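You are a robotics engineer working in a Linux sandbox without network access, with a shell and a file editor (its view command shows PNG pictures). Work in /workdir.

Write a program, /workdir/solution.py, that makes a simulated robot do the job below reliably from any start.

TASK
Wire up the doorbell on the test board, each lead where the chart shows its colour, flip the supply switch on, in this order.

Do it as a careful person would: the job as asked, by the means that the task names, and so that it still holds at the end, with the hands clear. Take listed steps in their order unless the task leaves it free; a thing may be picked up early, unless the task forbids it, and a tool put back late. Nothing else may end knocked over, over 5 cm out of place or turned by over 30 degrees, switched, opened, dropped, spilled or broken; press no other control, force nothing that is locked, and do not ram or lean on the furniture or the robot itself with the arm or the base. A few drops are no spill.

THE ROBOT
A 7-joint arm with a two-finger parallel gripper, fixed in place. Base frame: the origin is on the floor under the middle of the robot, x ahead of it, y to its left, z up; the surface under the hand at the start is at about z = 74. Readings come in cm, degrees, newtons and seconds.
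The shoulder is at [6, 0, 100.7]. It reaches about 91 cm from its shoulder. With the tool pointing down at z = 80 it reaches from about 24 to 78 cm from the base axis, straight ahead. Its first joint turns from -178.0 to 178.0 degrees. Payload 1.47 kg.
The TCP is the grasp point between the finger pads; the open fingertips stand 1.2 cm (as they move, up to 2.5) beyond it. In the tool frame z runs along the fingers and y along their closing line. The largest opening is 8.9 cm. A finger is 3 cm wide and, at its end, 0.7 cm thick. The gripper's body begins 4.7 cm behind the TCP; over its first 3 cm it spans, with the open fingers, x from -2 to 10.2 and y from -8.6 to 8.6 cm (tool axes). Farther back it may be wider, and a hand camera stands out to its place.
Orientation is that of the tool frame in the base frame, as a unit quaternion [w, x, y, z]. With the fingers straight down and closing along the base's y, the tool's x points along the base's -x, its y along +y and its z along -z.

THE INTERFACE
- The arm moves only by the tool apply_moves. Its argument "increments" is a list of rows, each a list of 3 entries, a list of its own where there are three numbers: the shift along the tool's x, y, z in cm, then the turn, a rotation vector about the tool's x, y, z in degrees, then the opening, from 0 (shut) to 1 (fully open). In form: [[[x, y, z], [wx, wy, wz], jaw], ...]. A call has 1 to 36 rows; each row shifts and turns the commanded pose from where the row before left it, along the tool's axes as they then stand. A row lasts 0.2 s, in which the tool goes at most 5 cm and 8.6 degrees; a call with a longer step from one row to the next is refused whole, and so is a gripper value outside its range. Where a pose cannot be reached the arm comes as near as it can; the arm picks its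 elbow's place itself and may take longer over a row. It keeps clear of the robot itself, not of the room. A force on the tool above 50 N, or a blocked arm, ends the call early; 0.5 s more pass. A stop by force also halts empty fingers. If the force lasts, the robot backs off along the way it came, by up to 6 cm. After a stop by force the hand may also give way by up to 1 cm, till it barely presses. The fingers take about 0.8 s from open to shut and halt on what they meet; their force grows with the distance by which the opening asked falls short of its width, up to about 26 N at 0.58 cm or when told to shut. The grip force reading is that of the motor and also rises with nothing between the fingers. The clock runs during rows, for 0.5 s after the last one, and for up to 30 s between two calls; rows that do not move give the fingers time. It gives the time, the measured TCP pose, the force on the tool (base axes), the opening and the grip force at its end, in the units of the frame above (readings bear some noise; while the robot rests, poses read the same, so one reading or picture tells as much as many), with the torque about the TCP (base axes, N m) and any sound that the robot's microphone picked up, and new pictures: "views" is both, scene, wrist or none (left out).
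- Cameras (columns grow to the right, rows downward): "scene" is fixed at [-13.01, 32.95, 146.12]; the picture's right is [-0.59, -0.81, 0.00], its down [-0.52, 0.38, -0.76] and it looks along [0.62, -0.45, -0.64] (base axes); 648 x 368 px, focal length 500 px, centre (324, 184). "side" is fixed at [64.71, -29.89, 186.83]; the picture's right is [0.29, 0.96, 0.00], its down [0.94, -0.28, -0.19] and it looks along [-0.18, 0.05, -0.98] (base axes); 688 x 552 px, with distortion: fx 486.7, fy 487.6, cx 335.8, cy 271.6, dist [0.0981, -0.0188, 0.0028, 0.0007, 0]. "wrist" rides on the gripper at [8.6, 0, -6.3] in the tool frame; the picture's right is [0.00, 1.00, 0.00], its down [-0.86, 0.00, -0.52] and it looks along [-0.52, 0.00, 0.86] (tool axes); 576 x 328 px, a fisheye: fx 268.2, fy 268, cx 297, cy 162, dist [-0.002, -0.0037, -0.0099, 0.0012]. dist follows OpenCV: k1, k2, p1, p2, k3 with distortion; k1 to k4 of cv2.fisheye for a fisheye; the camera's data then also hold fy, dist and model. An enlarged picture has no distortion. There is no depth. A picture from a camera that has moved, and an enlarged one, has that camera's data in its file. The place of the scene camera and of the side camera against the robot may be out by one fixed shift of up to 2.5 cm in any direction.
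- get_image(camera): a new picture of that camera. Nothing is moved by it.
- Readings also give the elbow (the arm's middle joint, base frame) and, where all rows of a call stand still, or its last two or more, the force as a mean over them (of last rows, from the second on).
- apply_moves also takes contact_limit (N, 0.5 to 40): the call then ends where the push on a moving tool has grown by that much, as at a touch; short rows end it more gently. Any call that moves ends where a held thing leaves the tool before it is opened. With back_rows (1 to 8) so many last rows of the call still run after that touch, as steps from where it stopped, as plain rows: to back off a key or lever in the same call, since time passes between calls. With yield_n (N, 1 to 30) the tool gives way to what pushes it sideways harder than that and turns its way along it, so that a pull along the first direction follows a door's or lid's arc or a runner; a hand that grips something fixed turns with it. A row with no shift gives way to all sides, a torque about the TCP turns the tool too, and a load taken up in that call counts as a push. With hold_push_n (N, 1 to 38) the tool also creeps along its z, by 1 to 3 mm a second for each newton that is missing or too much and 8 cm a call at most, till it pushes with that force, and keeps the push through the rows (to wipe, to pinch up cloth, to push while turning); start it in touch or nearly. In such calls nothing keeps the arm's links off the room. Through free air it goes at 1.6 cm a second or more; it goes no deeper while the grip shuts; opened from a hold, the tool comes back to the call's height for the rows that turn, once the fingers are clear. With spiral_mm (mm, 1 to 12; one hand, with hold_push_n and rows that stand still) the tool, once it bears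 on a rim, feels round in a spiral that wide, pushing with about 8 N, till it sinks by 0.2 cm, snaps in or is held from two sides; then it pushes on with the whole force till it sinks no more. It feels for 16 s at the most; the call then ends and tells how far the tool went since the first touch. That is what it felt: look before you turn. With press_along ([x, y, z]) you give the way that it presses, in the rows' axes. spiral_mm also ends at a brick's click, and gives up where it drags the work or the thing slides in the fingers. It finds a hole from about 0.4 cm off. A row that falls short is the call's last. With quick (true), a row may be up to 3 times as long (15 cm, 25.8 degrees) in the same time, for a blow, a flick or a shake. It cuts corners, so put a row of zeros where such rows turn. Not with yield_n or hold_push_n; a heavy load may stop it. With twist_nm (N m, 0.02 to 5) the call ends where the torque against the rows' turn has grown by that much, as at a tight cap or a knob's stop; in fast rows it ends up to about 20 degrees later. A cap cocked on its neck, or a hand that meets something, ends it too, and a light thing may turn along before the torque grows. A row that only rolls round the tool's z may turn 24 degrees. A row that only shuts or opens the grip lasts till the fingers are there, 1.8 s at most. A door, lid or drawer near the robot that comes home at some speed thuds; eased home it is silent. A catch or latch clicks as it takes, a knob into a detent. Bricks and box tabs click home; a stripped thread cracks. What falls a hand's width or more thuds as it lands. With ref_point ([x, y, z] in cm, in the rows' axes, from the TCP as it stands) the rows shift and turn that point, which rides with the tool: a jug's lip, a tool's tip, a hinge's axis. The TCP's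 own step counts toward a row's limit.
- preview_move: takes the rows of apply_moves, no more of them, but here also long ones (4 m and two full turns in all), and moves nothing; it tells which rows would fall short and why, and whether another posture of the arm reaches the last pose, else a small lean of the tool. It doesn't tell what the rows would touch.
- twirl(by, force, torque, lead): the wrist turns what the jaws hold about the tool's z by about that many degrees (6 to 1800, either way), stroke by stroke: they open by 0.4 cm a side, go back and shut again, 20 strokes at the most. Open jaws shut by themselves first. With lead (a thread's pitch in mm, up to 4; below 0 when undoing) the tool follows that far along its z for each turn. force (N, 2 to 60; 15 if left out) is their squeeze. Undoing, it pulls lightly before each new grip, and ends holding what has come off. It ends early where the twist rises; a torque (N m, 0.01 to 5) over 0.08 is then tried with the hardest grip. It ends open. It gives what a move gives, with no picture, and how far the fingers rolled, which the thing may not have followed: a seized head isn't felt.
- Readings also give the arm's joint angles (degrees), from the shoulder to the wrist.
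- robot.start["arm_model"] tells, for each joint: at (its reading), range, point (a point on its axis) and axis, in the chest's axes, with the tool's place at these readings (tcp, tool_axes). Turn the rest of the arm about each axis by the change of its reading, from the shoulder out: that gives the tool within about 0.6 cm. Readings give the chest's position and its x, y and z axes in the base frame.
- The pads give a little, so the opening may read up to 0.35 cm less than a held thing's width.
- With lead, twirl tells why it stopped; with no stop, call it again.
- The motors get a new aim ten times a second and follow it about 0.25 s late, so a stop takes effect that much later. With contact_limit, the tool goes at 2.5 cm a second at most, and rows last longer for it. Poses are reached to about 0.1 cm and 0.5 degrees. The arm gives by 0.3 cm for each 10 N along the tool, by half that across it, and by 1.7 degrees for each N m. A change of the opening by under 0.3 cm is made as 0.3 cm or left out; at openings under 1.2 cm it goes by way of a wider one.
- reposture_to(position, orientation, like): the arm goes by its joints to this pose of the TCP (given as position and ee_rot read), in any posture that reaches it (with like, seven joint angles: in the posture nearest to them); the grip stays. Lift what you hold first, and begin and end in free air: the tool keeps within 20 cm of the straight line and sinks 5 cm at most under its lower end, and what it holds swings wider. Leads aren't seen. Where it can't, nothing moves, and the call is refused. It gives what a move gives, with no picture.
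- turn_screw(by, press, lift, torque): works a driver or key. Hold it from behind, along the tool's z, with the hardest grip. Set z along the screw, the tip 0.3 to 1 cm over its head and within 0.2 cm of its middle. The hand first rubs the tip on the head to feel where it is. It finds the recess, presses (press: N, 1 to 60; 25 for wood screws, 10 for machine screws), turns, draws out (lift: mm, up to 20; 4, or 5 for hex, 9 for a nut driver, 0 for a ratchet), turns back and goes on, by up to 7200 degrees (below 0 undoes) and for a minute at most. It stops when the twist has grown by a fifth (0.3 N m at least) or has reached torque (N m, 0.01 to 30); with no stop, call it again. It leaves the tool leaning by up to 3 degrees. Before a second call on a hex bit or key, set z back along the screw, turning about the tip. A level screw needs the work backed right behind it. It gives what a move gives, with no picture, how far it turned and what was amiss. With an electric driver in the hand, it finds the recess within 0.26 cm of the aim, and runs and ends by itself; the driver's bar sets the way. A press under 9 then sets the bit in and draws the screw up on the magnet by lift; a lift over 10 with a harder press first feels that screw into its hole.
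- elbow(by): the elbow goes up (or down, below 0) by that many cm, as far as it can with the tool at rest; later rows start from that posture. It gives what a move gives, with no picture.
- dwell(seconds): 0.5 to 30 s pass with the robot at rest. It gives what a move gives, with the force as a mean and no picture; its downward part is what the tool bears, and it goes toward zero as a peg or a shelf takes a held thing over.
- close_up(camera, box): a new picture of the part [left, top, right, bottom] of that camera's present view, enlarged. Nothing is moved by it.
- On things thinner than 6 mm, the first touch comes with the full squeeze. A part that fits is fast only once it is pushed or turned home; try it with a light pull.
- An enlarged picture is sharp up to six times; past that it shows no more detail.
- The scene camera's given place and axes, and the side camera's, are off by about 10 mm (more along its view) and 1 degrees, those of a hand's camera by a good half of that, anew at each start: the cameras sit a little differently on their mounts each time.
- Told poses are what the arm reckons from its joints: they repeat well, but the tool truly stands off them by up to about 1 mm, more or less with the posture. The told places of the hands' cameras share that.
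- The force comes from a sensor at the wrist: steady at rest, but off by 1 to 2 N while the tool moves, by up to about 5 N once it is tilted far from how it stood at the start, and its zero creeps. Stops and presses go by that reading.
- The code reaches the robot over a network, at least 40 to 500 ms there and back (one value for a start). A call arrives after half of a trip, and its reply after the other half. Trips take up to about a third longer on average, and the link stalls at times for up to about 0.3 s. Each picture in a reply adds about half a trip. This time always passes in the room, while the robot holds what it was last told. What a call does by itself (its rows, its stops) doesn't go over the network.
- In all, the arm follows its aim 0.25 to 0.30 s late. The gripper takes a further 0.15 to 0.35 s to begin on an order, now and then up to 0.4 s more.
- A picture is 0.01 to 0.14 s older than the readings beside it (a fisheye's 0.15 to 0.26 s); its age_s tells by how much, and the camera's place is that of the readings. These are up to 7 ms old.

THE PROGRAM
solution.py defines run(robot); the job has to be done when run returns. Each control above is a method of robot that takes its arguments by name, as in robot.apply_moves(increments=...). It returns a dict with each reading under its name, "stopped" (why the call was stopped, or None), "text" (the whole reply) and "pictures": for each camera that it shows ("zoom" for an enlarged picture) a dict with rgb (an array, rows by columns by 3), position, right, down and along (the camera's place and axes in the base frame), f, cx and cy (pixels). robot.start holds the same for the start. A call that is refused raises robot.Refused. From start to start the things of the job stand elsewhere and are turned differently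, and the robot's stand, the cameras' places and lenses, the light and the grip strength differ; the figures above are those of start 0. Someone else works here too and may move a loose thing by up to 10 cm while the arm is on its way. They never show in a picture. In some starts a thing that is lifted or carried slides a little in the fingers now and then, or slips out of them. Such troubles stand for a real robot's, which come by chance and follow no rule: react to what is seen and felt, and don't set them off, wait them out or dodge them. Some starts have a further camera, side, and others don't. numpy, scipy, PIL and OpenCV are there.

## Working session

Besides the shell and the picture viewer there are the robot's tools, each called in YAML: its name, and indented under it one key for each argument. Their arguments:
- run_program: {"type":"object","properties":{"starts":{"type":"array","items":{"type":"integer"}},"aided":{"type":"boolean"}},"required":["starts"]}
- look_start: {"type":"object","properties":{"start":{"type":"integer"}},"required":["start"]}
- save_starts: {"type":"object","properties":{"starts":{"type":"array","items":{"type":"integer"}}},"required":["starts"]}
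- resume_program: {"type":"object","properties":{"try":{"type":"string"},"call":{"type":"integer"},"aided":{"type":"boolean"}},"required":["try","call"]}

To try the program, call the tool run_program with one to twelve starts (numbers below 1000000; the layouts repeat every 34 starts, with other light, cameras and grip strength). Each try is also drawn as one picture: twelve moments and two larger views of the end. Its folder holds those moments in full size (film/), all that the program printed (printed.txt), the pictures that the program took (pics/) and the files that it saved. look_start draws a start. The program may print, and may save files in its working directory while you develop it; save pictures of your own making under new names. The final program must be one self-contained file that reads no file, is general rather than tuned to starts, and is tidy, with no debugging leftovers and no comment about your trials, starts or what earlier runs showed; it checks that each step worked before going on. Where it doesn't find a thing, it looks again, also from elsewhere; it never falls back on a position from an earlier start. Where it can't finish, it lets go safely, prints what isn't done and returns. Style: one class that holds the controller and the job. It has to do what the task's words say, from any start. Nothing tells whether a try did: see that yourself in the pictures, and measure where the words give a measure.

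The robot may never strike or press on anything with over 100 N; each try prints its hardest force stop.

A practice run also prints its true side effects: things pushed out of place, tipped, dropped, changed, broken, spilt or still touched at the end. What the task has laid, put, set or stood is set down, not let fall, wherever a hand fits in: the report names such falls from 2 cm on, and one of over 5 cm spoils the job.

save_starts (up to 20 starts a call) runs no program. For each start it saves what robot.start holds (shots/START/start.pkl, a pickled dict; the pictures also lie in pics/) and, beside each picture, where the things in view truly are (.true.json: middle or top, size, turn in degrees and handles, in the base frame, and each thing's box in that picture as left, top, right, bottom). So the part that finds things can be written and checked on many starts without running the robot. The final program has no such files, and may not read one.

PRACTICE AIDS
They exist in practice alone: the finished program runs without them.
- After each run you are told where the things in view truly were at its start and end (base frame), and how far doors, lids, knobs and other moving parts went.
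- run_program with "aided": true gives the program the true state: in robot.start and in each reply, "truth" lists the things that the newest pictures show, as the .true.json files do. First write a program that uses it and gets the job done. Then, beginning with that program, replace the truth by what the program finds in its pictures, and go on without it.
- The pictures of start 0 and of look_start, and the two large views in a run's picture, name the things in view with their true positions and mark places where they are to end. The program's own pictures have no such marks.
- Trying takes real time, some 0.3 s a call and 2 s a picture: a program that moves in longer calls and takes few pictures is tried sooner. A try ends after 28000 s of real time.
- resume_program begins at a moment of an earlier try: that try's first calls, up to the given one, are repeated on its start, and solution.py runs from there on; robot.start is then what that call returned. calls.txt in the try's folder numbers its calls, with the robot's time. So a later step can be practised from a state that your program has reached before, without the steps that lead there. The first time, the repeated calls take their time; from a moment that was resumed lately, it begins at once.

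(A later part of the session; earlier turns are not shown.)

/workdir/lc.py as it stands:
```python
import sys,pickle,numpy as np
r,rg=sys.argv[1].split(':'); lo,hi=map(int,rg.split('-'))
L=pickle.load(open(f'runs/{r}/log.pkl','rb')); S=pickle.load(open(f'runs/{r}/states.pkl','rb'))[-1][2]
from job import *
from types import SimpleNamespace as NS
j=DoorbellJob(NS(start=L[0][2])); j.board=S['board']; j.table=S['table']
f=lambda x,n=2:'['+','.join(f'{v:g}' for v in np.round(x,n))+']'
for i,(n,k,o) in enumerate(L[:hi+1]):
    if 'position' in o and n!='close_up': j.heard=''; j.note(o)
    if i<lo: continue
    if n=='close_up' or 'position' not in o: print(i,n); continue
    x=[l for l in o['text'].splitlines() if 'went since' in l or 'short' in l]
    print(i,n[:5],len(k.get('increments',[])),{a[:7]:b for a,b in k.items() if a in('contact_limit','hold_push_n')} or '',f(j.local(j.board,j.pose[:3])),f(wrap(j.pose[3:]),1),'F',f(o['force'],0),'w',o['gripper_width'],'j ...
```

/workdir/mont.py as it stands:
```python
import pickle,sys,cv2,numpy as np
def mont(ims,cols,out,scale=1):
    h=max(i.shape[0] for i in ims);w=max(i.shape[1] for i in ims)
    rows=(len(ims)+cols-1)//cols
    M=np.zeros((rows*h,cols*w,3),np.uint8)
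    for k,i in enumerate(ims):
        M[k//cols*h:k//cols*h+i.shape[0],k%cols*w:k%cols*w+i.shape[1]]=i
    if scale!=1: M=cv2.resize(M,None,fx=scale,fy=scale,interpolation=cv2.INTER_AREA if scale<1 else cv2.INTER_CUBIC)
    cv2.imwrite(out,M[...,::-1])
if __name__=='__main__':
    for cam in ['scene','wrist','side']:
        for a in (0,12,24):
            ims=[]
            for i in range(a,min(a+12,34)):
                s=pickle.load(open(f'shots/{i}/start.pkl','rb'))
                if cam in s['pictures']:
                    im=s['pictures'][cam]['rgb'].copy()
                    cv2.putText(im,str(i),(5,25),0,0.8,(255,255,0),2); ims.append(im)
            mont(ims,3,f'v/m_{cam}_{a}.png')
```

```bash
cd /workdir && cat src/50_do.py; cat build.py; cat ev.py; ls runs | tail -30
```

```text
    # ---- Handling the leads ----

    def touch_down(self, pose):
        """Lower the tool till it bears on something, then ease off; how far over the pose that was."""
        self.move(self.raised(pose, 5.0), step=2.0)
        self.move(self.raised(pose, 0.3), step=0.3, contact_limit=5.0)
        if self.pose[2] < pose[2] + 0.45:
            self.move(self.raised(pose, -0.35), step=0.06, contact_limit=4.0)
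        height = self.pose[2] - pose[2]
        self.move(self.raised(self.pose, 0.06))
        return height

    def holding(self):
        return self.opening == 0.0 and self.width > 0.1

    def let_go(self, opening=2.8):
        """Open and lift off, giving way to a cable that has caught on a finger."""
        self.grip(opening)
        for _ in range(4):
            low, unloaded = self.pose, self.force
            if self.move(self.at_height(low, max(HOVER_HEIGHT + 2.0, low[2] - self.table)), contact_limit=5.0):
                return
            pull = (self.force - unloaded)[:2]
            slack = low + np.r_[4.0 * pull / max(np.linalg.norm(pull), 2.0), 1.0, 0.0, 0.0, 0.0]
            if self.clearance(slack, opening) > 0.5:
                self.move(slack, contact_limit=8.0)

    def take(self, plan):
        """Look again from close by, then pinch the plug or cable; true if it is between the fingers."""
        self.opening = plan.opening
        if not self.travel(self.at_height(plan.pose, HOVER_HEIGHT)):
            return False
        sight = self.spot_leads(self.close_up(np.r_[plan.spot[:2], self.table], 10.0), plan.spot)
        if plan.rope:
            spots = sight.cables[plan.colour][:, :3]
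        else:
            spots = np.array([np.r_[self.world(plug.place, [PLUG_GRIP, 0, 0])[:2], plug.place[2]]
                              for plug in sight.plugs if plug.colour == plan.colour]).reshape(-1, 3)
        shifts = spots - plan.spot
        distances = np.linalg.norm(shifts[:, :2], axis=1)
        if distances.min(initial=99.0) > 1.5:
            return False
        shift = shifts[distances.argmin()]
        turn = 0.0 if plan.rope else wrap(shift[2])
        pose = plan.pose + [*shift[:2], 0.0, turn, 0.0, 0.0]
        if abs(turn) > 20.0 or self.clearance(pose, plan.opening) < 0.2:
            return False
        if self.touch_down(pose) < (0.25 if plan.rope else 0.6):
            self.grip(0.0)
            low, high = (0.1, 0.9) if plan.rope else (1.0, 2.0)
            if low < self.width < high:
                return True
        self.let_go(plan.opening)
        return False

    def carry(self, goal, lowest):
        """Take what is held round the end of the board to over a goal, as low as may be; true if still held."""
        start = self.pose
        side = np.sign(self.local(self.board, start[:2])[1])
        back, front = self.world(self.board, [[12.5, side * 29.5, 0], [-9.0, side * 30.0, 0]])[:, :2]
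        paths = []
        for corners in ([], [front], [back], [back, front]):
            way = np.array([start[:2], *corners, goal[:2]])
            lengths = np.r_[0.0, np.linalg.norm(np.diff(way, axis=0), axis=1).cumsum()]
            track = self.local(self.board, np.linspace(way[:-1], way[1:], 20).reshape(-1, 2))
            berth = box_distance(track, BOARD_BOXES[:1, :, :2])
            detour = lengths[-1] + 20.0 * (min(berth[0], berth[-1], 4.5) - min(berth.min(), 4.5))
            for height in (lowest, lowest + 4.0, lowest + 8.0, TRAVEL_HEIGHT):
                path = [np.r_[point, self.table + height, start[3:] + share * (goal[3:] - start[3:])]
                        for point, share in zip(way, lengths / (lengths[-1] + 1e-6))]
                squeeze = max(0.8 - self.path_clearance(path, self.width), 0.0)
                paths.append((detour + height + 100.0 * squeeze, path))
        path, width = min(paths, key=lambda option: option[0])[1], self.width
        for corner in path:
            last = self.pose
            if not self.move(self.drawn_in(corner), contact_limit=6.0):
                share = 5.0 / max(np.linalg.norm((last - self.pose)[:3]), 5.0)
                self.move(self.pose + share * (last - self.pose), contact_limit=9.0)
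                return False
        return self.width > width / 2

    def haul(self, plan):
        """Move a lead so that its plug lies where it can be picked up."""
        plan.pose, goal = self.paired(plan.pose, plan.goal)
        if not self.take(plan):
            return False
        arrived = self.carry(goal, DRAG_HEIGHT)
        self.last_seen = (self.pose[:2] + plan.spot[:2]) / 2
        self.put_down()
        return arrived

    def put_down(self):
        """Lay what is held on the table at the nearest place with room for the hand."""
        if self.holding():
            corners = grid([-FINGER_HALF, FINGER_HALF], [-2.1, 2.1], [FINGERTIP]) @ tool_axes(self.pose).T
            shifts = grid(np.arange(-12, 13), np.arange(-12, 13), [0], [0], [0], [0])
            poses = self.at_height(self.pose, 0.2 - corners[:, 2].min()) + shifts
            tight = (self.clearance(poses, 2.8) < 0.5) | (self.footing(poses[:, :2]) < 5.0)
            tight |= stretch(poses) > WRIST_REACH + 0.5
            pose = poses[(np.linalg.norm(shifts, axis=1) + 99.0 * tight).argmin()]
            self.move(np.r_[pose[:2], self.pose[2:]], pose, step=0.5, contact_limit=6.0)
        self.let_go()

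    # ---- Plugging in ----

    def spot_pin(self, view, level):
        """The held plug's tip, the camera's ray to it and its pitch, in the tool's frame; None if it is hidden.

        The pitch follows from how much of the pin shows beyond the body. How far along the ray the
        tip lies does not show, so the body's front is taken to be at a given level.
        """
        ahead, aside = np.arange(1.6, 7.0, 0.02), np.arange(-0.7, 0.71, 0.02)
        points = view.pose[:3] + grid(-ahead, aside, [level]) @ tool_axes(view.pose).T
        brass = np.clip(-self.sample(view, view.tint[..., 1], points), 0.15, 0.9)
        brass = cv2.blur(brass.reshape(len(ahead), len(aside)), (7, 3))
        ridge = brass[:, 18:-18] - np.maximum(brass[:, :-36], brass[:, 36:])
        row, column = np.unravel_index(cv2.blur(ridge, (13, 25)).argmax(), ridge.shape)
        profile = cv2.blur(ridge, (5, 3))[:, column]
        strength = np.median(profile[max(row - 12, 0):row + 13])
        dim = np.flatnonzero(profile < strength / 2)
        if strength < 0.12 or not (dim > row).any() or not (dim < row).any():
            return None
        first, last = dim[dim < row].max(), dim[dim > row].min()
        across = brass[first:last].mean(0)[column:column + 37]
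        across = ramp(across, *(across.max() - strength * np.array([0.8, 0.5])))
        middle = across @ aside[column:column + 37] / across.sum()
        root, end = ([-ahead[k], middle, level] - self.camera_seat() for k in (first, last))
        ray, shank = end / np.linalg.norm(end), PIN_LENGTH - PIN_RADIUS
        under = np.array([ray[2], 0.0, -ray[0]])
        shown = (root @ under) / (root @ ray) * (end @ ray - shank)
        pitch = (np.arcsin(min((shown - PIN_RADIUS) / np.hypot(shank, PLUG_EDGE), 1.0))
                 + np.arctan2(PLUG_EDGE, shank) - np.arcsin(ray[2]))
        tip = self.camera_seat() + end + PIN_RADIUS * (under - [np.cos(pitch), 0.0, np.sin(pitch)])
        tip += ray * (level - PIN_LENGTH * np.sin(pitch) - tip[2]) / ray[2]
        return SimpleNamespace(tip=tip, ray=ray, pitch=np.degrees(pitch))

    def held_view(self):
        return self.close_up(self.pose[:3] + tool_axes(self.pose) @ [-3.2, 0.0, 1.9], 2.6)

    def spot_mouth(self, view, guess):
        """The middle of the bright ring round a socket's hole, or the guess if it does not show."""
        across = turned([[0, 1, 0], [0, 0, 1]], self.board[2])
        circle = heading(np.arange(-45, 226, 10)) @ across
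        light = np.log(view.rgb[..., 2] + 10.0)

        def score(shifts):
            inner, ring, outer = (self.sample(view, light, (guess + shifts @ across)[:, None] + radius * circle)
                                  for radius in (0.19, 0.29, 0.39))
            return np.clip(ring - np.maximum(inner, outer), 0.0, 0.3).mean(1)

        shifts = grid(*[np.arange(-0.24, 0.25, 0.03)] * 2)
        shift, quality = climb(score, shifts[score(shifts).argmax()], [0.015, 0.015], 2)
        return guess + shift @ across if quality > 0.08 else guess

    def pin_pose(self, tip, point, tilt=0.0):
        """The pose, square to the board, that puts a held tip at a point given in the board's frame."""
        pose = np.r_[self.world(self.board, point), self.pose[3] + wrap(self.board[2] - self.pose[3]), tilt, 0.0]
        pose[:3] -= tool_axes(pose) @ tip
        return pose

    def depth(self, tip):
        """How far a held tip is past the board's face."""
        return self.local(self.board, self.pose[:3] + tool_axes(self.pose) @ tip)[0]

    def nudge(self, shift, turn=(0.0, 0.0, 0.0), pivot=(0.0, 0.0, 0.0), **options):
        """Shift the tool along the board's axes, and turn it about a point of its own frame."""
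        pose = self.pose + np.r_[turned(shift, self.board[2]), turn]
        pose[:3] += (tool_axes(self.pose) - tool_axes(pose)) @ pivot
        return self.move(pose, **options)

    def aim_pin(self, k, pin):
        """Bring the held pin, level, to just before a socket; gives the pin as it now sits, or None.

        The camera gives a ray on which the tip lies. A light touch under the hole tells where on it.
        """
        def short_of(point, distance):
            return self.pin_pose(pin.tip + distance * pin.ray, point - [0.0, 0.0, 0.55], WRIST_SAG - pin.pitch)

        if not self.move(short_of(SOCKETS[k], 2.0), step=1.0, contact_limit=6.0):
            return None
        view = self.held_view()
        pin = self.spot_pin(view, pin.tip[2] + PIN_LENGTH * np.sin(np.radians(pin.pitch))) or pin
        mouth = self.local(self.board, self.spot_mouth(view, self.world(self.board, SOCKETS[k])))
        if self.clearance(self.pin_pose(pin.tip, mouth + [1.2, 0, 0], -pin.pitch), self.width) < -0.3:
            return None
        self.move(short_of(mouth, 1.6), step=0.5)
        if self.move(short_of(mouth, (-2.4 - pin.tip[0]) / pin.ray[0]), step=0.1, contact_limit=3.5):
            return None
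        pin.tip = pin.tip - pin.ray * self.depth(pin.tip) / (self.depth(pin.tip + pin.ray) - self.depth(pin.tip))
        for offset in ([-0.6, 0.0, -0.3], [-0.5, 0.0, 0.02], [-0.15, 0.0, 0.02]):
            self.move(self.pin_pose(pin.tip, mouth + offset, WRIST_SAG - pin.pitch), step=0.3)
        return pin if self.holding() else None

    def feel_in(self, tip):
        """Push the held plug on in short steps, giving way to all but the push; true if it snapped home."""
        force, torque, pivot, self.heard = self.force, self.torque, tip + [0.5, 0.0, 0.0], ""
        load, twist = np.zeros(3), np.zeros(3)
        for _ in range(26):
            sag = float(load[0] < -5.0)
            self.nudge([0.2, 0.018 * load[1], 0.018 * load[2] + 0.06 * sag],
                       [0.04 * twist[2], 0.12 * sag - 0.05 * twist[1], 0.0], pivot)
            load = self.force - force
            twist = self.torque - torque - np.cross(tool_axes(self.pose) @ pivot, load)
            load, twist = turned([load, twist], -self.board[2])
            if -load[0] > (14.0 if "snap" in self.heard else 10.0 if self.depth(tip) < 0.7 else 24.0):
                break
        self.nudge(load[0] * np.array([0.04, 0.0, 0.015]), [0.0, 0.04 * load[0], 0.0], pivot)
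        return "snap" in self.heard

    def press_home(self, k, gap):
        """Take a fresh hold of a plug that stands out of its socket by a gap, and push it in."""
        self.grip(2.6)
        if not self.move(self.pin_pose(HELD_TIP, SOCKETS[k] + [PIN_LENGTH - gap, 0, 0]), step=0.5, contact_limit=5.0):
            return False
        self.grip(0.0)
        return self.width > 1.0 and self.feel_in(HELD_TIP)

    def push_in(self, k, pin):
        """Put the held plug into a socket; true once it has snapped home."""
        for _ in range(4):
            pin = self.aim_pin(k, pin) if self.holding() else None
            if pin is None:
                return False
            if self.feel_in(pin.tip):
                return True
            if self.depth(pin.tip) > 0.8 and self.press_home(k, 0.7):
                return True
            self.nudge([-1.6 - self.depth(pin.tip), 0, 0], step=0.3)
        return False

    def pick_plug(self, plan):
        """Take a plug so that its pin shows, and give the pin; one that lies nose down is taken leaning."""
        for lean in (0.0, -16.0):
            if lean:
                self.let_go(plan.opening)
                turn = plan.pose[3] - plan.spot[2]
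                pinch = self.pinch_at(plan.spot, plan.opening, np.zeros((0, 3)), False, [turn], [lean])
                if pinch is None:
                    return None
                plan.pose = pinch.pose
            if not self.take(plan):
                return None
            up = tool_axes(self.pose)[2]
            level = (self.table + self.width / 2 - self.pose[2] + (PLUG_FRONT - PLUG_GRIP) * up[0]) / up[2]
            pin = self.spot_pin(self.held_view(), level)
            if pin is not None:
                return pin
        self.let_go(plan.opening)
        return None

    def plug_in(self, plan):
        """Pick up a plug and seat it in a free socket of its colour.

        The farther socket comes first, which keeps the lead untwisted, unless that would drag the
        other plug from a good place to the board's corner.
        """
        side = np.sign(self.local(self.board, plan.spot[:2])[1])
        free = sorted((k for k, colour in enumerate(self.wiring) if colour == plan.colour and k not in self.seated),
                      key=lambda k: side * SOCKETS[k, 1])
        k = free[-1] if plan.inner and side * SOCKETS[free[0], 1] < 0.0 else free[0]
        berth = 14.0 if len(free) > 1 else 8.0
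        before = np.r_[self.world(self.board, SOCKETS[k] - [berth, 0, 0]), self.board[2], 0.0, 0.0]
        plan.pose, before = self.paired(plan.pose, before)
        pin = self.pick_plug(plan)
        if pin is None:
            return False
        if self.carry(before, CARRY_HEIGHT) and self.push_in(k, pin):
            self.seated.add(k)
            self.let_go(2.6)
            return True
        self.last_seen = (self.pose[:2] + plan.spot[:2]) / 2
        if self.holding():
            self.carry(plan.pose, CARRY_HEIGHT)
        self.put_down()
        return False

    def plug_gaps(self, module):
        """Look down a module's face: how far each plug stands out of its socket, or None where there is none."""
        self.opening = FULL_OPENING
        self.travel(self.viewpoint(self.world(self.board, [7.0, MODULE_Y[module], 5.0]), 23.0, self.board[2], -12.0))
        view = self.close_up(self.world(self.board, [-3.0, MODULE_Y[module], 5.0]), 4.5)
        bare, gaps, found = ramp(likeness(view.tint, TABLE_TINT), 0.2, 0.6), np.arange(-0.3, 1.6, 0.02), {}
        for k in (2 * module, 2 * module + 1):
            body, behind = (self.sample(view, bare, self.world(
                self.board, SOCKETS[k] - grid(gaps, [0], [0])[:, None] + grid(
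                    side * np.arange(0.02, 1.0, 0.04) - 2 * PLUG_FRONT, [-0.58, -0.5, 0.5, 0.58], [PLUG_EDGE])
            )).mean(1) for side in (1, -1))
            best = (behind - body).argmax()
            found[k] = gaps[best] if body[best] < 0.3 else None
        return found

    def check_plugs(self):
        """Press home any plug that stands out, and strike from the list any that is not in its socket."""
        for module in range(len(MODULE_Y)):
            for tries_left in (2, 1, 0):
                gaps = self.plug_gaps(module)
                self.seated -= {k for k, gap in gaps.items() if gap is None}
                proud = {k: gap for k, gap in gaps.items() if gap is not None and gap > (0.16 if tries_left else 0.6)}
                if not proud:
                    break
                if not tries_left:
                    self.seated -= set(proud)
                    raise RuntimeError("a plug does not go home")
                for k, gap in proud.items():
                    self.opening = 2.6
                    self.travel(self.pin_pose(HELD_TIP, SOCKETS[k] + [PIN_LENGTH - gap, 0.0, 5.0]))
                    self.press_home(k, gap)
                    self.let_go(2.6)

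    def wire_up(self):
        for _ in range(60):
            plan = self.next_plan()
            self.last_seen = plan.spot[:2]
            self.tries[plan.colour] += 1
            if not (self.plug_in(plan) if plan.goal is None else self.haul(plan)):
                self.misses = np.vstack([self.misses, self.trait(plan.spot, plan.pose)])
            elif plan.goal is None:
                self.tries.clear()
            if not self.unfinished():
                self.check_plugs()
            if not self.unfinished():
                return
        raise RuntimeError("the plugs do not go in")

    # ---- The switch ----

    def lever_is_on(self):
        """Whether the lever's red cap is seen on the ON side."""
        top = self.world(self.board, LEVER_PIVOT + [0, 0, 2.0])
        self.opening = FULL_OPENING
        self.travel(self.viewpoint(top, 22.0, self.board[2]))
        view = self.close_up(top, 5.0)
        red = ramp(view.tint[..., 0], 0.25, 0.6)
        on, off = (self.sample(view, red, self.world(
            self.board, LEVER_PIVOT + np.outer([1.9, 2.3, 2.7], [0, *heading(90 + lean)]))).mean() for lean in (26, -26))
        return on > off + 0.3

    def switch_on(self):
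        """Push the lever over with the side of a fingertip, which rises with it."""
        for beyond in (0.0, 0.25, 0.5):
            if self.lever_is_on():
                break
            stroke = [(2.5, 2.0), (1.75, 2.0), (1.2, 2.3), (0.5, 2.5), (-0.55 - beyond, 2.5 - beyond)]
            poses = np.array([np.r_[self.world(self.board, LEVER_PIVOT + [0, y + 0.65, z + fingertip(0.0)]),
                                    self.pose[3] + wrap(self.board[2] - self.pose[3]), 0.0, 0.0] for y, z in stroke])
            self.grip(0.0)
            if self.travel(self.raised(poses[0], 5.0)) and self.move(poses[0], step=0.5, contact_limit=5.0):
                self.move(*poses[1:], step=0.15, contact_limit=14.0)
            self.move(self.raised(self.pose, 7.0), step=1.0)
        self.switched_on = self.lever_is_on()
        if not self.switched_on:
            raise RuntimeError("the lever does not stay over")

    # ---- The job ----

    def withdraw(self):
        """Let go of anything that is held and take the hand clear."""
        if self.holding():
            self.put_down()
        azimuth = bearing(self.pose[:2] - SHOULDER[:2])
        self.travel(np.r_[SHOULDER[:2] + 36.0 * heading(azimuth), self.table + 30.0, self.pose[3], 0.0, 0.0])

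    def run(self):
        try:
            self.find_board()
            self.read_chart()
            self.wire_up()
            self.switch_on()
            print("The doorbell is wired as charted and the supply is on.")
        except (RuntimeError, self.robot.Refused) as trouble:
            empty = [name for k, name in enumerate(SOCKET_NAMES) if k not in self.seated]
            print(f"Stopped: {trouble}. Not plugged: {', '.join(empty) or 'none'}. The supply is not switched on.")
        self.withdraw()


def run(robot):
    DoorbellJob(robot).run()
import glob,sys
src=''.join(open(f).read() for f in sorted(glob.glob('src/*.py')))
open('job.py','w').write(src)
if len(sys.argv)>1:
    open('solution.py','w').write(src+''.join('\n'+open(f).read() for f in sys.argv[1:] if f!='final'))
import sys,glob,pickle,re
for r in sorted(glob.glob('runs/'+sys.argv[1])):
    L=pickle.load(open(r+'/log.pkl','rb')); out=[]
    for i,(n,k,o) in enumerate(L):
        t=o.get('text','')
        if n=='close_up': continue
        if 'left the tool' in t: out.append(f'slip@{i}(w{L[i-1][2]["gripper_width"]},z{o["position"][2]-74:.0f})')
        for h in re.findall(r'heard: (.*)',t):
            if h not in('snap','click'): out.append(f'{h}@{i}')
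        if o.get('stopped') and 'as was asked' not in o['stopped'] and 'left the tool' not in t: out.append(f"{o['stopped'][14:60]}@{i}")
        if 'refused' in o: out.append(f'refused@{i}')
    if out: print(r[14:],*out)
010_start5
010_start7
010_start9
011_start5
012_start5
013_start3
014_start37
014_start39
014_start41
014_start43
014_start44
014_start45
014_start46
014_start51
014_start56
014_start59
014_start60
014_start65
015_start35
015_start36
015_start38
015_start40
015_start42
015_start47
015_start48
015_start49
015_start50
015_start52
015_start53
015_start54
```

View /workdir/v/a.png

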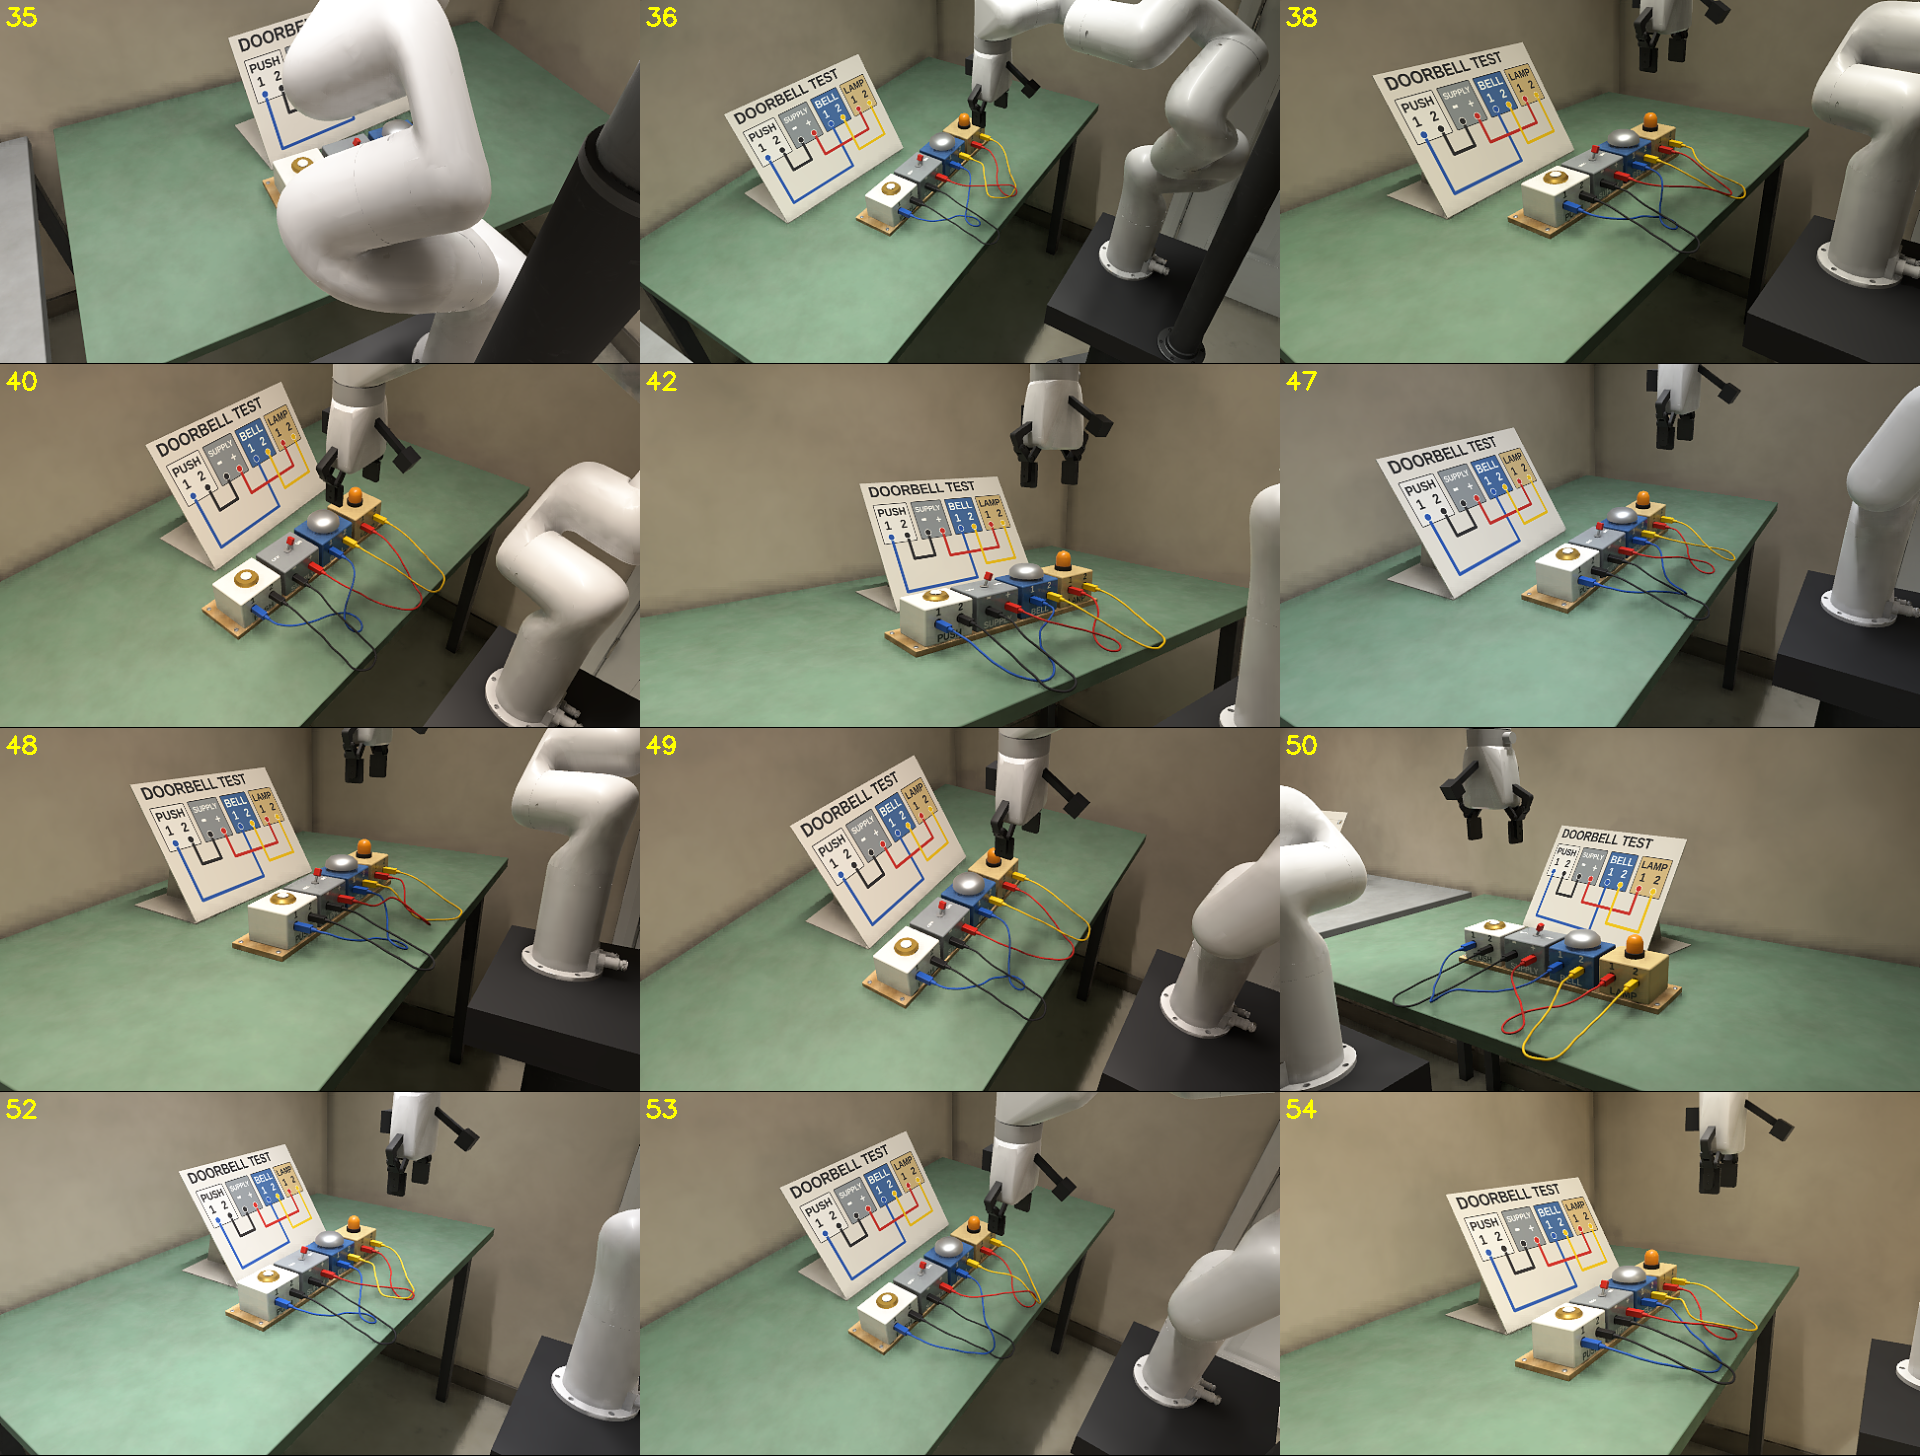

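```bash
cd /workdir && cat tr.sh; cat lp.py; cat debug.py; cat proxy.py; grep -n -E "^(.{0,12})(plan|haul|plug_in|take|carry)" runs/015_start35/printed.txt | cut -c1-200 | head -100
```

```text
#!/bin/bash
# tr.sh run lo hi
awk -v lo=$2 -v hi=$3 '{s=$1; sub(/#/,"",s); split(s,a,"-"); if (a[2]+0>=lo && a[2]+0<=hi) print}' runs/$1/trace.txt | grep -vE " (plug_in|haul|put_down\(\)|unwind.*|spot_mouth) ->" | sed 's/^ *//' | cut -c1-${4:-150}
import pickle,sys,cv2,glob,numpy as np
from mont import mont
def load(r):
    L=pickle.load(open(f'runs/{r}/log.pkl','rb'))
    for n,k,o in L:
        for c,p in o.get('pictures',{}).items(): p['rgb']=cv2.imdecode(p['rgb'],1)
    return L
if __name__=='__main__':
    cols,sc=int(sys.argv[1]),float(sys.argv[2]); ims=[]
    for a in sys.argv[3:]:
        r,*sel=a.split(':'); L=load(r)
        lo,hi=0,9999; want=None
        if sel and '-' in sel[0]: lo,hi=map(int,sel[0].split('-'))
        elif sel: want=list(map(int,sel[0].split(',')))
        for i,(n,k,o) in enumerate(L):
            for c,p in o.get('pictures',{}).items():
                if c in('zoom','wrist') and lo<=i<=hi and (want is None or i in want):
                    im=p['rgb'].copy(); cv2.putText(im,f'{r[9:]}:{i}',(5,35),0,1.2,(255,255,0),3); ims.append(im)
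    mont(ims,cols,'v/a.png',sc)
def run(robot):
    r=_Proxy(robot); j=DoorbellJob(r); T=open('trace.txt','w'); depth=[0]; states=[]; ev=[]
    def fmt(x):
        if isinstance(x,SimpleNamespace):
            if hasattr(x,'cost'): return f"<{x.colour} cost {x.cost:.0f} rope {x.rope:.0f} at {fmt(np.r_[j.local(j.board,x.pose[:2]),x.pose[3:]].round())} open {x.opening} goal {None if x.goal is None else fmt(j.local(j.board,x.goal[:2]).round())}>"
            if hasattr(x,'pitch'): return f'<{fmt(x.tip)} {x.pitch:.1f}>'
            if hasattr(x,'plugs'): return '<'+' '.join(f"{p.colour}{fmt(np.r_[j.local(j.board,p.place[:2]),wrap(p.place[2])].round())}{p.quality:.2f}" for p in x.plugs)+'>'
            return 'v'
        if isinstance(x,np.ndarray): return '['+','.join(f'{v:g}' for v in np.round(x.ravel().astype(float),2))+']'
        if isinstance(x,(tuple,list)): return '('+','.join(map(fmt,x))+')'
        if isinstance(x,dict): return fmt(list(x.values()))
        if isinstance(x,(float,np.floating)): return f'{x:.2f}'
        return str(x)
    def wrapm(n):
        f=getattr(j,n)
        def g(*a,**k):
            c0=len(r.log)
            states.append((c0,n,{k:(set(v) if k=='seated' else v.copy() if isinstance(v,np.ndarray) else v) for k,v in vars(j).items() if k not in('robot','lens') and not callable(v)}))
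            depth[0]+=1
            try: o=f(*a,**k)
            finally: depth[0]-=1
            T.write(f"{'  '*depth[0]}#{c0}-{len(r.log)-1} {n}{fmt(a) if n not in ('take','plug_in','haul','spot_leads','spot_mouth','carry','touch_down','aim_pin','feel_in','pick_plug','push_in','spot_pin') else ''} -> {fmt(o-a[1] if n=='spot_mouth' else o)} w{j.width:.2f}\n"); T.flush()
            if n in('plug_in','haul'): ev.append(f"{a[0].colour[:3]}{'P' if n=='plug_in' else 'H%d'%a[0].rope}{'' if o else '!'}")
            if n=='plug_gaps': ev.append(fmt(o))
            if n in('take','carry','aim_pin','feel_in') and not o: ev.append(f'({n}@{len(r.log)-1})')
            return o
        setattr(j,n,g)
    for n in 'find_board read_chart next_plan spot_leads take touch_down carry haul put_down spot_pin spot_mouth aim_pin feel_in press_home pick_plug plug_gaps push_in plug_in check_plugs lever_is_on switch_on unwind'.split()+_EXTRA:
        if hasattr(j,n): wrapm(n)
    try: j.run()
    finally:
        r.save(); _pk.dump(states,open('states.pkl','wb'))
        print(' '.join(ev),'|','real',round(sum(o.get('real',0) for n,k,o in r.log)))
_EXTRA=[]
import pickle as _pk, time as _tm, traceback as _tb
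class _Proxy:
    def __init__(s,r):
        s.r=r; s.start=r.start; s.Refused=r.Refused; s.log=[('start',{},r.start)]
    def __getattr__(s,n):
        def f(**k):
            t=_tm.time()
            try: o=getattr(s.r,n)(**k)
            except s.r.Refused as e:
                s.log.append((n,k,{'refused':str(e)})); print('#',len(s.log)-1,n,'REFUSED',e); raise
            o['real']=_tm.time()-t
            s.log.append((n,k,o)); return o
        return f
    def save(s):
        out=[]
        for n,k,o in s.log:
            o=dict(o)
            if 'pictures' in o: o['pictures']={c:dict(p,rgb=cv2.imencode('.png',p['rgb'])[1]) for c,p in o['pictures'].items()}
            out.append((n,k,o))
        _pk.dump(out,open('log.pkl','wb'))
```

```bash
cd /workdir && grep -E "next_plan|spot_leads|take|carry" runs/015_start35/trace.txt | sed 's/^ *//' | awk '{s=$1; sub(/#/,"",s); split(s,a,"-"); if (a[2]+0>=200) print}' | cut -c1-150
```

```text
#202-201 spot_leads -> <> w8.88
#207-206 spot_leads -> <red[11,-26,14]0.98 red[14,-32,18]0.94 yellow[7,-45,-23]0.99 yellow[11,-39,-34]0.98> w8.88
#193-206 next_plan() -> <red cost 14 rope 0 at [13,-32,18,0,0] open 3.0 goal None> w8.88
#210-209 spot_leads -> <red[11,-26,16]1.00 red[14,-32,19]1.00 yellow[11,-40,-34]0.98> w3.04
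#207-214 take -> True w1.32
#217-219 carry -> True w1.29
#263-262 spot_leads -> <red[-2,-22,-61]0.88 yellow[-7,-31,-57]0.96> w8.88
#260-262 next_plan() -> <red cost 12 rope 11 at [-7,-13,297,0,0] open 2.6 goal [-18,-4]> w8.88
#268-267 spot_leads -> <red[-2,-22,-60]0.98> w2.64
#263-272 take -> True w0.33
#273-274 carry -> True w0.33
#281-280 spot_leads -> <red[-10,-14,-68]0.86 yellow[-11,-17,-64]0.98 yellow[-14,-22,-51]0.99> w8.88
#278-280 next_plan() -> <yellow cost 10 rope 0 at [-14,-21,309,0,0] open 3.0 goal None> w8.88
#286-285 spot_leads -> <red[-10,-13,-67]0.96 yellow[-11,-17,-61]0.96 yellow[-14,-22,-50]0.98> w3.00
#281-290 take -> True w1.32
#293-294 carry -> True w1.32
#323-322 spot_leads -> <red[-10,-13,-68]0.77 yellow[-10,-16,-72]0.94> w8.88
#320-322 next_plan() -> <red cost 22 rope 16 at [-17,1,130,0,0] open 2.6 goal [-16,12]> w8.88
#326-325 spot_leads -> <> w2.61
#323-330 take -> True w0.36
#331-332 carry -> True w0.36
#339-338 spot_leads -> <red[-12,6,-16]0.85 yellow[-10,-14,-97]0.89> w8.88
#336-338 next_plan() -> <yellow cost -43 rope 0 at [-10,-14,263,0,0] open 3.0 goal None> w8.88
#344-343 spot_leads -> <yellow[-9,-15,-94]0.97> w2.97
#339-348 take -> True w1.32
#351-352 carry -> True w1.32
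#382-381 spot_leads -> <red[-7,9,41]0.90> w8.88
#379-381 next_plan() -> <red cost 8 rope 7 at [-12,4,-138,0,0] open 2.6 goal [-14,-22]> w8.88
#387-386 spot_leads -> <red[-7,9,45]0.90> w2.57
#382-392 take -> False w2.57
#396-395 spot_leads -> <red[-7,9,42]0.87> w8.88
#393-395 next_plan() -> <red cost 22 rope 9 at [-13,3,-138,0,0] open 2.6 goal [-18,-6]> w8.88
#399-398 spot_leads -> <> w2.57
#396-403 take -> True w0.36
#404-405 carry -> True w0.36
#412-411 spot_leads -> <red[-10,5,42]0.83> w8.88
#409-411 next_plan() -> <red cost 27 rope 6 at [-14,1,-137,0,0] open 2.6 goal [-16,-4]> w8.88
#415-414 spot_leads -> <red[-10,5,44]0.93> w2.57
#412-419 take -> True w0.33
#420-421 carry -> True w0.33
#428-427 spot_leads -> <red[-9,4,41]0.84> w8.88
#425-427 next_plan() -> <red cost 38 rope 5 at [-13,1,-139,0,0] open 2.6 goal [-16,-4]> w8.88
#431-430 spot_leads -> <red[-9,5,42]0.92> w2.57
#428-435 take -> True w0.36
#436-437 carry -> True w0.36
#444-443 spot_leads -> <red[-9,4,40]0.85> w8.88
#441-443 next_plan() -> <red cost 50 rope 5 at [-13,1,-139,0,0] open 2.6 goal [-16,-4]> w8.88
#447-446 spot_leads -> <red[-9,5,44]0.90> w2.61
#444-451 take -> True w0.33
#452-453 carry -> True w0.33
#460-459 spot_leads -> <red[-9,5,41]0.85> w8.88
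#457-459 next_plan() -> <red cost 63 rope 5 at [-13,1,-139,0,0] open 2.6 goal [-16,-4]> w8.88
#463-462 spot_leads -> <red[-9,5,44]0.90> w2.61
#460-467 take -> True w0.33
#468-469 carry -> True w0.33
#476-475 spot_leads -> <red[-10,5,42]0.83> w8.84
#473-475 next_plan() -> <red cost 73 rope 0 at [-10,4,42,0,0] open 2.2 goal None> w8.84
#481-480 spot_leads -> <red[-10,5,44]0.88> w2.24
#476-485 take -> False w2.24
#489-488 spot_leads -> <red[-10,5,43]0.80> w8.88
#486-488 next_plan() -> <red cost 88 rope 5 at [-13,1,-136,0,0] open 2.6 goal [-16,-4]> w8.88
#494-493 spot_leads -> <red[-10,5,46]0.90> w2.61
#489-498 take -> True w0.36
#499-500 carry -> True w0.36
#507-506 spot_leads -> <red[-10,5,43]0.82> w8.88
#504-506 next_plan() -> <red cost 99 rope 5 at [-14,1,-138,0,0] open 2.6 goal [-16,-4]> w8.88
#510-509 spot_leads -> <red[-10,5,44]0.90> w2.57
#507-514 take -> True w0.33
#515-516 carry -> True w0.33
#523-522 spot_leads -> <red[-10,5,43]0.82> w8.84
#520-522 next_plan() -> <red cost 110 rope 5 at [-14,1,-137,0,0] open 2.6 goal [-16,-4]> w8.84
#526-525 spot_leads -> <red[-10,5,41]0.90> w2.64
#523-530 take -> True w0.33
#531-532 carry -> True w0.33
#539-538 spot_leads -> <red[-10,4,42]0.83> w8.88
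#536-538 next_plan() -> <red cost 112 rope 0 at [-10,4,402,0,0] open 2.2 goal None> w8.88
#544-543 spot_leads -> <red[-10,5,41]0.90> w2.21
#539-548 take -> False w2.21
#552-551 spot_leads -> <red[-10,4,41]0.83> w8.88
#549-551 next_plan() -> <red cost 135 rope 5 at [-14,1,-137,0,0] open 2.6 goal [-16,-4]> w8.88
#557-556 spot_leads -> <red[-10,4,40]0.86> w2.61
#552-561 take -> True w0.33
#562-563 carry -> True w0.33
#570-569 spot_leads -> <red[-10,5,44]0.81> w8.84
#567-569 next_plan() -> <red cost 146 rope 6 at [-14,1,46,0,0] open 2.6 goal [-16,-4]> w8.84
#575-574 spot_leads -> <red[-10,5,46]0.88> w2.64
#570-579 take -> True w0.33
#580-581 carry -> True w0.33
#588-587 spot_leads -> <red[-10,5,46]0.79> w8.88
#585-587 next_plan() -> <red cost 126 rope 0 at [-11,4,70,0,-8] open 3.8 goal None> w8.88
#591-590 spot_leads -> <red[-10,5,46]0.88> w3.83
#588-595 take -> True w1.32
#598-600 carry -> False w1.32
#601-602 carry -> True w1.32
#609-608 spot_leads -> <red[-10,5,57]0.92> w8.88
#606-608 next_plan() -> <red cost 64 rope 0 at [-10,5,69,0,-8] open 3.0 goal None> w8.88
#612-611 spot_leads -> <red[-10,5,58]1.00> w3.04
#609-616 take -> True w1.35
#619-620 carry -> True w1.35
```

```bash
cd /workdir && python3 lp.py 3 0.5 015_start35:262,280,322,338,381,411,430,480,590,608,611 && python3 lc.py 015_start35:596-603
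```

```text
596 dwell 0  [-10.63,4.35,3.11] [69.2,0.2,-8.4] F [3,-4,5] w 1.32 j7 102 el 130  
597 close_up
598 apply 3 {'contact': 6.0} [-10.95,4.43,8.64] [69.2,0.3,-7.7] F [0,-1,-0] w 1.32 j7 100 el 130  
599 apply 11 {'contact': 6.0} [-8.68,-9.7,8.9] [17.4,0,-2.1] F [0,3,0] w 1.32 j7 133 el 130 stopped in row 8: the force on 
600 apply 4 {'contact': 9.0} [-9.58,-4.86,8.81] [35.5,0.4,-4.1] F [-1,-0,1] w 1.32 j7 121 el 130  
601 apply 2 {'contact': 6.0} [-9.59,-4.87,9.02] [35.7,0.3,-4.2] F [-1,-0,0] w 1.32 j7 121 el 130  
602 apply 6 {'contact': 6.0} [-11.06,4.3,9] [69.6,-0.2,-7.8] F [0,-2,0] w 1.32 j7 99 el 130  
603 apply 16 {'contact': 6.0} [-10.78,4.25,3.17] [69.6,-0.3,-8.1] F [2,-4,4] w 1.32 j7 103 el 130  
```

View /workdir/v/a.png

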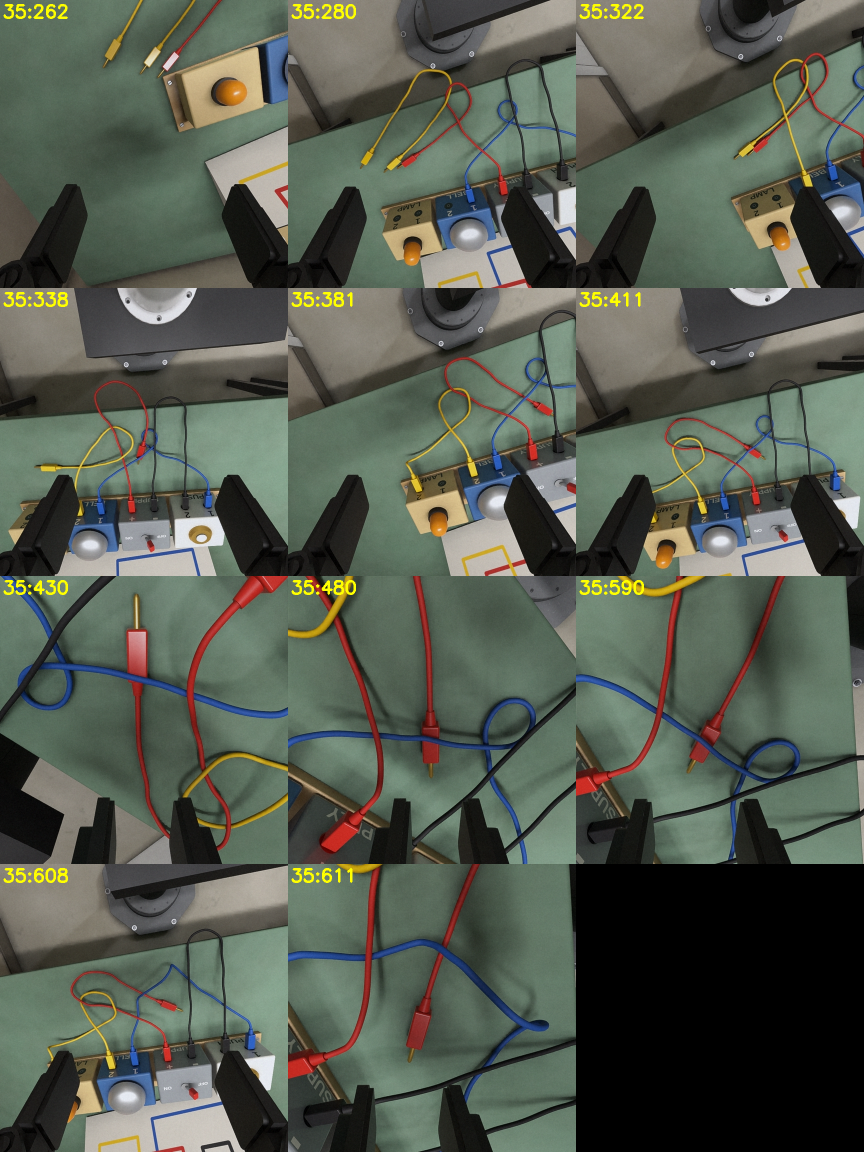

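```bash
cd /workdir && cat mkres.py; cat ed.py; ls *.py | tr '\n' ' '; cat e1.py | head -40; cat e2.py | head -40; cat sv.py
```

```text
"""mkres.py expfile run:call ... -> solution.py that restores the job's state and runs exp(j, r)"""
import sys,pickle,base64,zlib,subprocess,numpy as np
subprocess.run(['python3','build.py'])
from job import *
from types import SimpleNamespace as NS
D={}
for a in sys.argv[2:]:
    r,c=a.split(':'); c=int(c)
    L=pickle.load(open(f'runs/{r}/log.pkl','rb')); S=pickle.load(open(f'runs/{r}/states.pkl','rb'))
    j=DoorbellJob(NS(start=L[0][2]))
    c0,_,st=[s for s in S if s[0]<=c+1][-1]; st=dict(st)
    j.pose=st['pose'].copy()
    for n,k,o in L[c0:c+1]:
        if 'position' in o and n!='close_up': j.note(o)
        if 'increments' in k: st['opening']=k['increments'][-1][2]*FULL_OPENING
    st['pose']=j.pose
    lens=dict(L[0][2]['pictures']['wrist']); lens['rgb']=cv2.imdecode(lens['rgb'],1)*0; st['lens']=lens
    clock=[o['clock'] for n,k,o in L[:c+1] if 'clock' in o][-1]
    D[a]=(j.pose[:3].tolist(),st)
dbg=open('debug.py').read().replace("r=_Proxy(robot); j=DoorbellJob(r);","r=_Proxy(robot); j=_restore(r);").replace("try: j.run()","try: exp(j,r)")
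open('solution.py','w').write(open('job.py').read()+'\n'+open('proxy.py').read()+'\n'+dbg+f'''
import base64,zlib
_D=_pk.loads(zlib.decompress(base64.b64decode({base64.b64encode(zlib.compress(pickle.dumps(D)))!r})))
def _restore(r):
    s=r.start
    if 'position' not in s: s=r.dwell(seconds=0.5)
    key=min(_D,key=lambda a:np.linalg.norm(np.array(_D[a][0])-s['position'])); st=_D[key][1]
    r.start=dict(s,pictures={{'wrist':st['lens']}}); r.log[0]=('start',{{}},r.start)
    j=DoorbellJob(r); vars(j).update(st); j.note(s); j.key=key
    return j
'''+open(sys.argv[1]).read())
import glob
def rep(old,new,cnt=1):
    hits=[f for f in sorted(glob.glob('/workdir/src/*.py')) if old in open(f).read()]
    assert len(hits)==1,(len(hits),old[:60])
    s=open(hits[0]).read(); assert cnt==0 or s.count(old)==cnt,(s.count(old),old[:60])
    open(hits[0],'w').write(s.replace(old,new))
def method(name,new):
    import re
    for f in sorted(glob.glob('/workdir/src/*.py')):
        s=open(f).read(); m=re.search(rf'^    def {name}\(.*?(?=^    def |^    # ----|^    @|^\S|\Z)',s,re.S|re.M)
        if m:
            tail=m.group(0)[len(m.group(0).rstrip('\n')):]
            open(f,'w').write(s[:m.start()]+(new.strip('\n')+tail if new else '')+s[m.end():]); return
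    raise KeyError(name)
base.py build.py cal0.py cal1.py cal2.py col.py collect.py crop.py dat.py debug.py e1.py e2.py ed.py ends.py ev.py hand.py ins.py ins2.py job.py kin.py lc.py lf.py lp.py lv.py m.py mkres.py mont.py proxy.py second.py solution.py st.py sv.py t_board.py t_chart0.py t_det.py t_leads.py t_map0.py t_pin.py t_plan.py t_s2.py t_sock.py truth.py def exp(j,r):
    f=lambda x,n=2:'['+','.join(f'{v:g}' for v in np.round(x,n))+']'
    inward=np.r_[heading(j.board[2]),0]
    o=r.dwell(seconds=0.6); F0=np.array(o.get('mean force',o['force'])); T0=np.array(o['torque'])
    j.heard=''; tip=np.array([-3.95,0,1.75]); F=np.zeros(3); T=np.zeros(3)
    for i in range(32):
        A=tool_axes(j.pose); depth=j.local(j.board,j.pose[:3]+A@tip)[0]
        ref=tip+[max(depth,0)/2,0,0]
        Tp=T-np.cross(A@ref,F)/100
        push=-F@inward; side=F+push*inward
        print(i,f(j.local(j.board,j.pose[:3]+A@tip)),f(wrap(j.pose[3:]),1),'F',f(F,1),'T',f(Tp*100,0),j.width,j.heard)
        if 'snap' in j.heard and push>20 or push>32: break
        shift=0.018*side+inward*(0.3 if push<1 else 0.15)
        o=j.note(r.apply_moves(increments=[[(shift@A).tolist(),[0,0,0],0]]+[[[0,0,0],[0,0,0],0]]*2))
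        F=j.force-F0; T=np.array(o['torque'])-T0
    j.held_view()
def exp(j,r):
    k=np.abs(SOCKETS[:,1]-j.local(j.board,j.pose[:2])[1]).argmin()
    pin=j.spot_pin(j.held_view(),1.89)
    ok=j.push_in(k,pin); print(ok)
    j.seated.add(k); j.let_go(2.6); j.opening=FULL_OPENING
    for y in MODULE_Y:
        j.travel(j.viewpoint(j.world(j.board,[7.0,y,5.0]),23.0,j.board[2],-12.0))
        j.close_up(j.world(j.board,[-1.5,y,5.0]),4.5)
    print(open('trace.txt').read())
import pickle,cv2,re,numpy as np,functools
from job import *
from types import SimpleNamespace as NS
@functools.lru_cache(4)
def raw(r): return pickle.load(open(f'runs/{r}/log.pkl','rb')),pickle.load(open(f'runs/{r}/states.pkl','rb'))
def at(r,c):
    """job state and view at call c"""
    L,S=raw(r); s=dict(L[0][2]); p=dict(s['pictures']['wrist']); p['rgb']=cv2.imdecode(p['rgb'],1); s['pictures']={'wrist':p}
    j=DoorbellJob(NS(start=s)); c0,_,st=[s for s in S if s[0]<=c+1][-1]
    vars(j).update({k:(v.copy() if hasattr(v,'copy') else v) for k,v in st.items()})
    for n,k,o in L[c0:c+1]:
        if 'position' in o and n!='close_up': j.note(o)
    v=None
    if L[c][0]=='close_up':
        p=dict(L[c][2]['pictures']['zoom']); p['rgb']=cv2.imdecode(p['rgb'],1); v=j.view(p)
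    return j,v
def trace(r): return [(int(m[1]),int(m[2]),m[3],m[4]) for m in (re.match(r' *#(\d+)-(\d+) (\w+)(.*)',l) for l in open(f'runs/{r}/trace.txt')) if m]
def top(j,v,xs=(-28,28),ys=(-5,65),px=6,z=0.6):
    X,Y=np.arange(xs[1],xs[0],-1/px),np.arange(ys[1],ys[0],-1/px)
    return np.clip(j.sample(v,v.rgb,j.world(j.board,grid(X,Y,[z]))).reshape(len(X),len(Y),3),0,255).astype(np.uint8)
```

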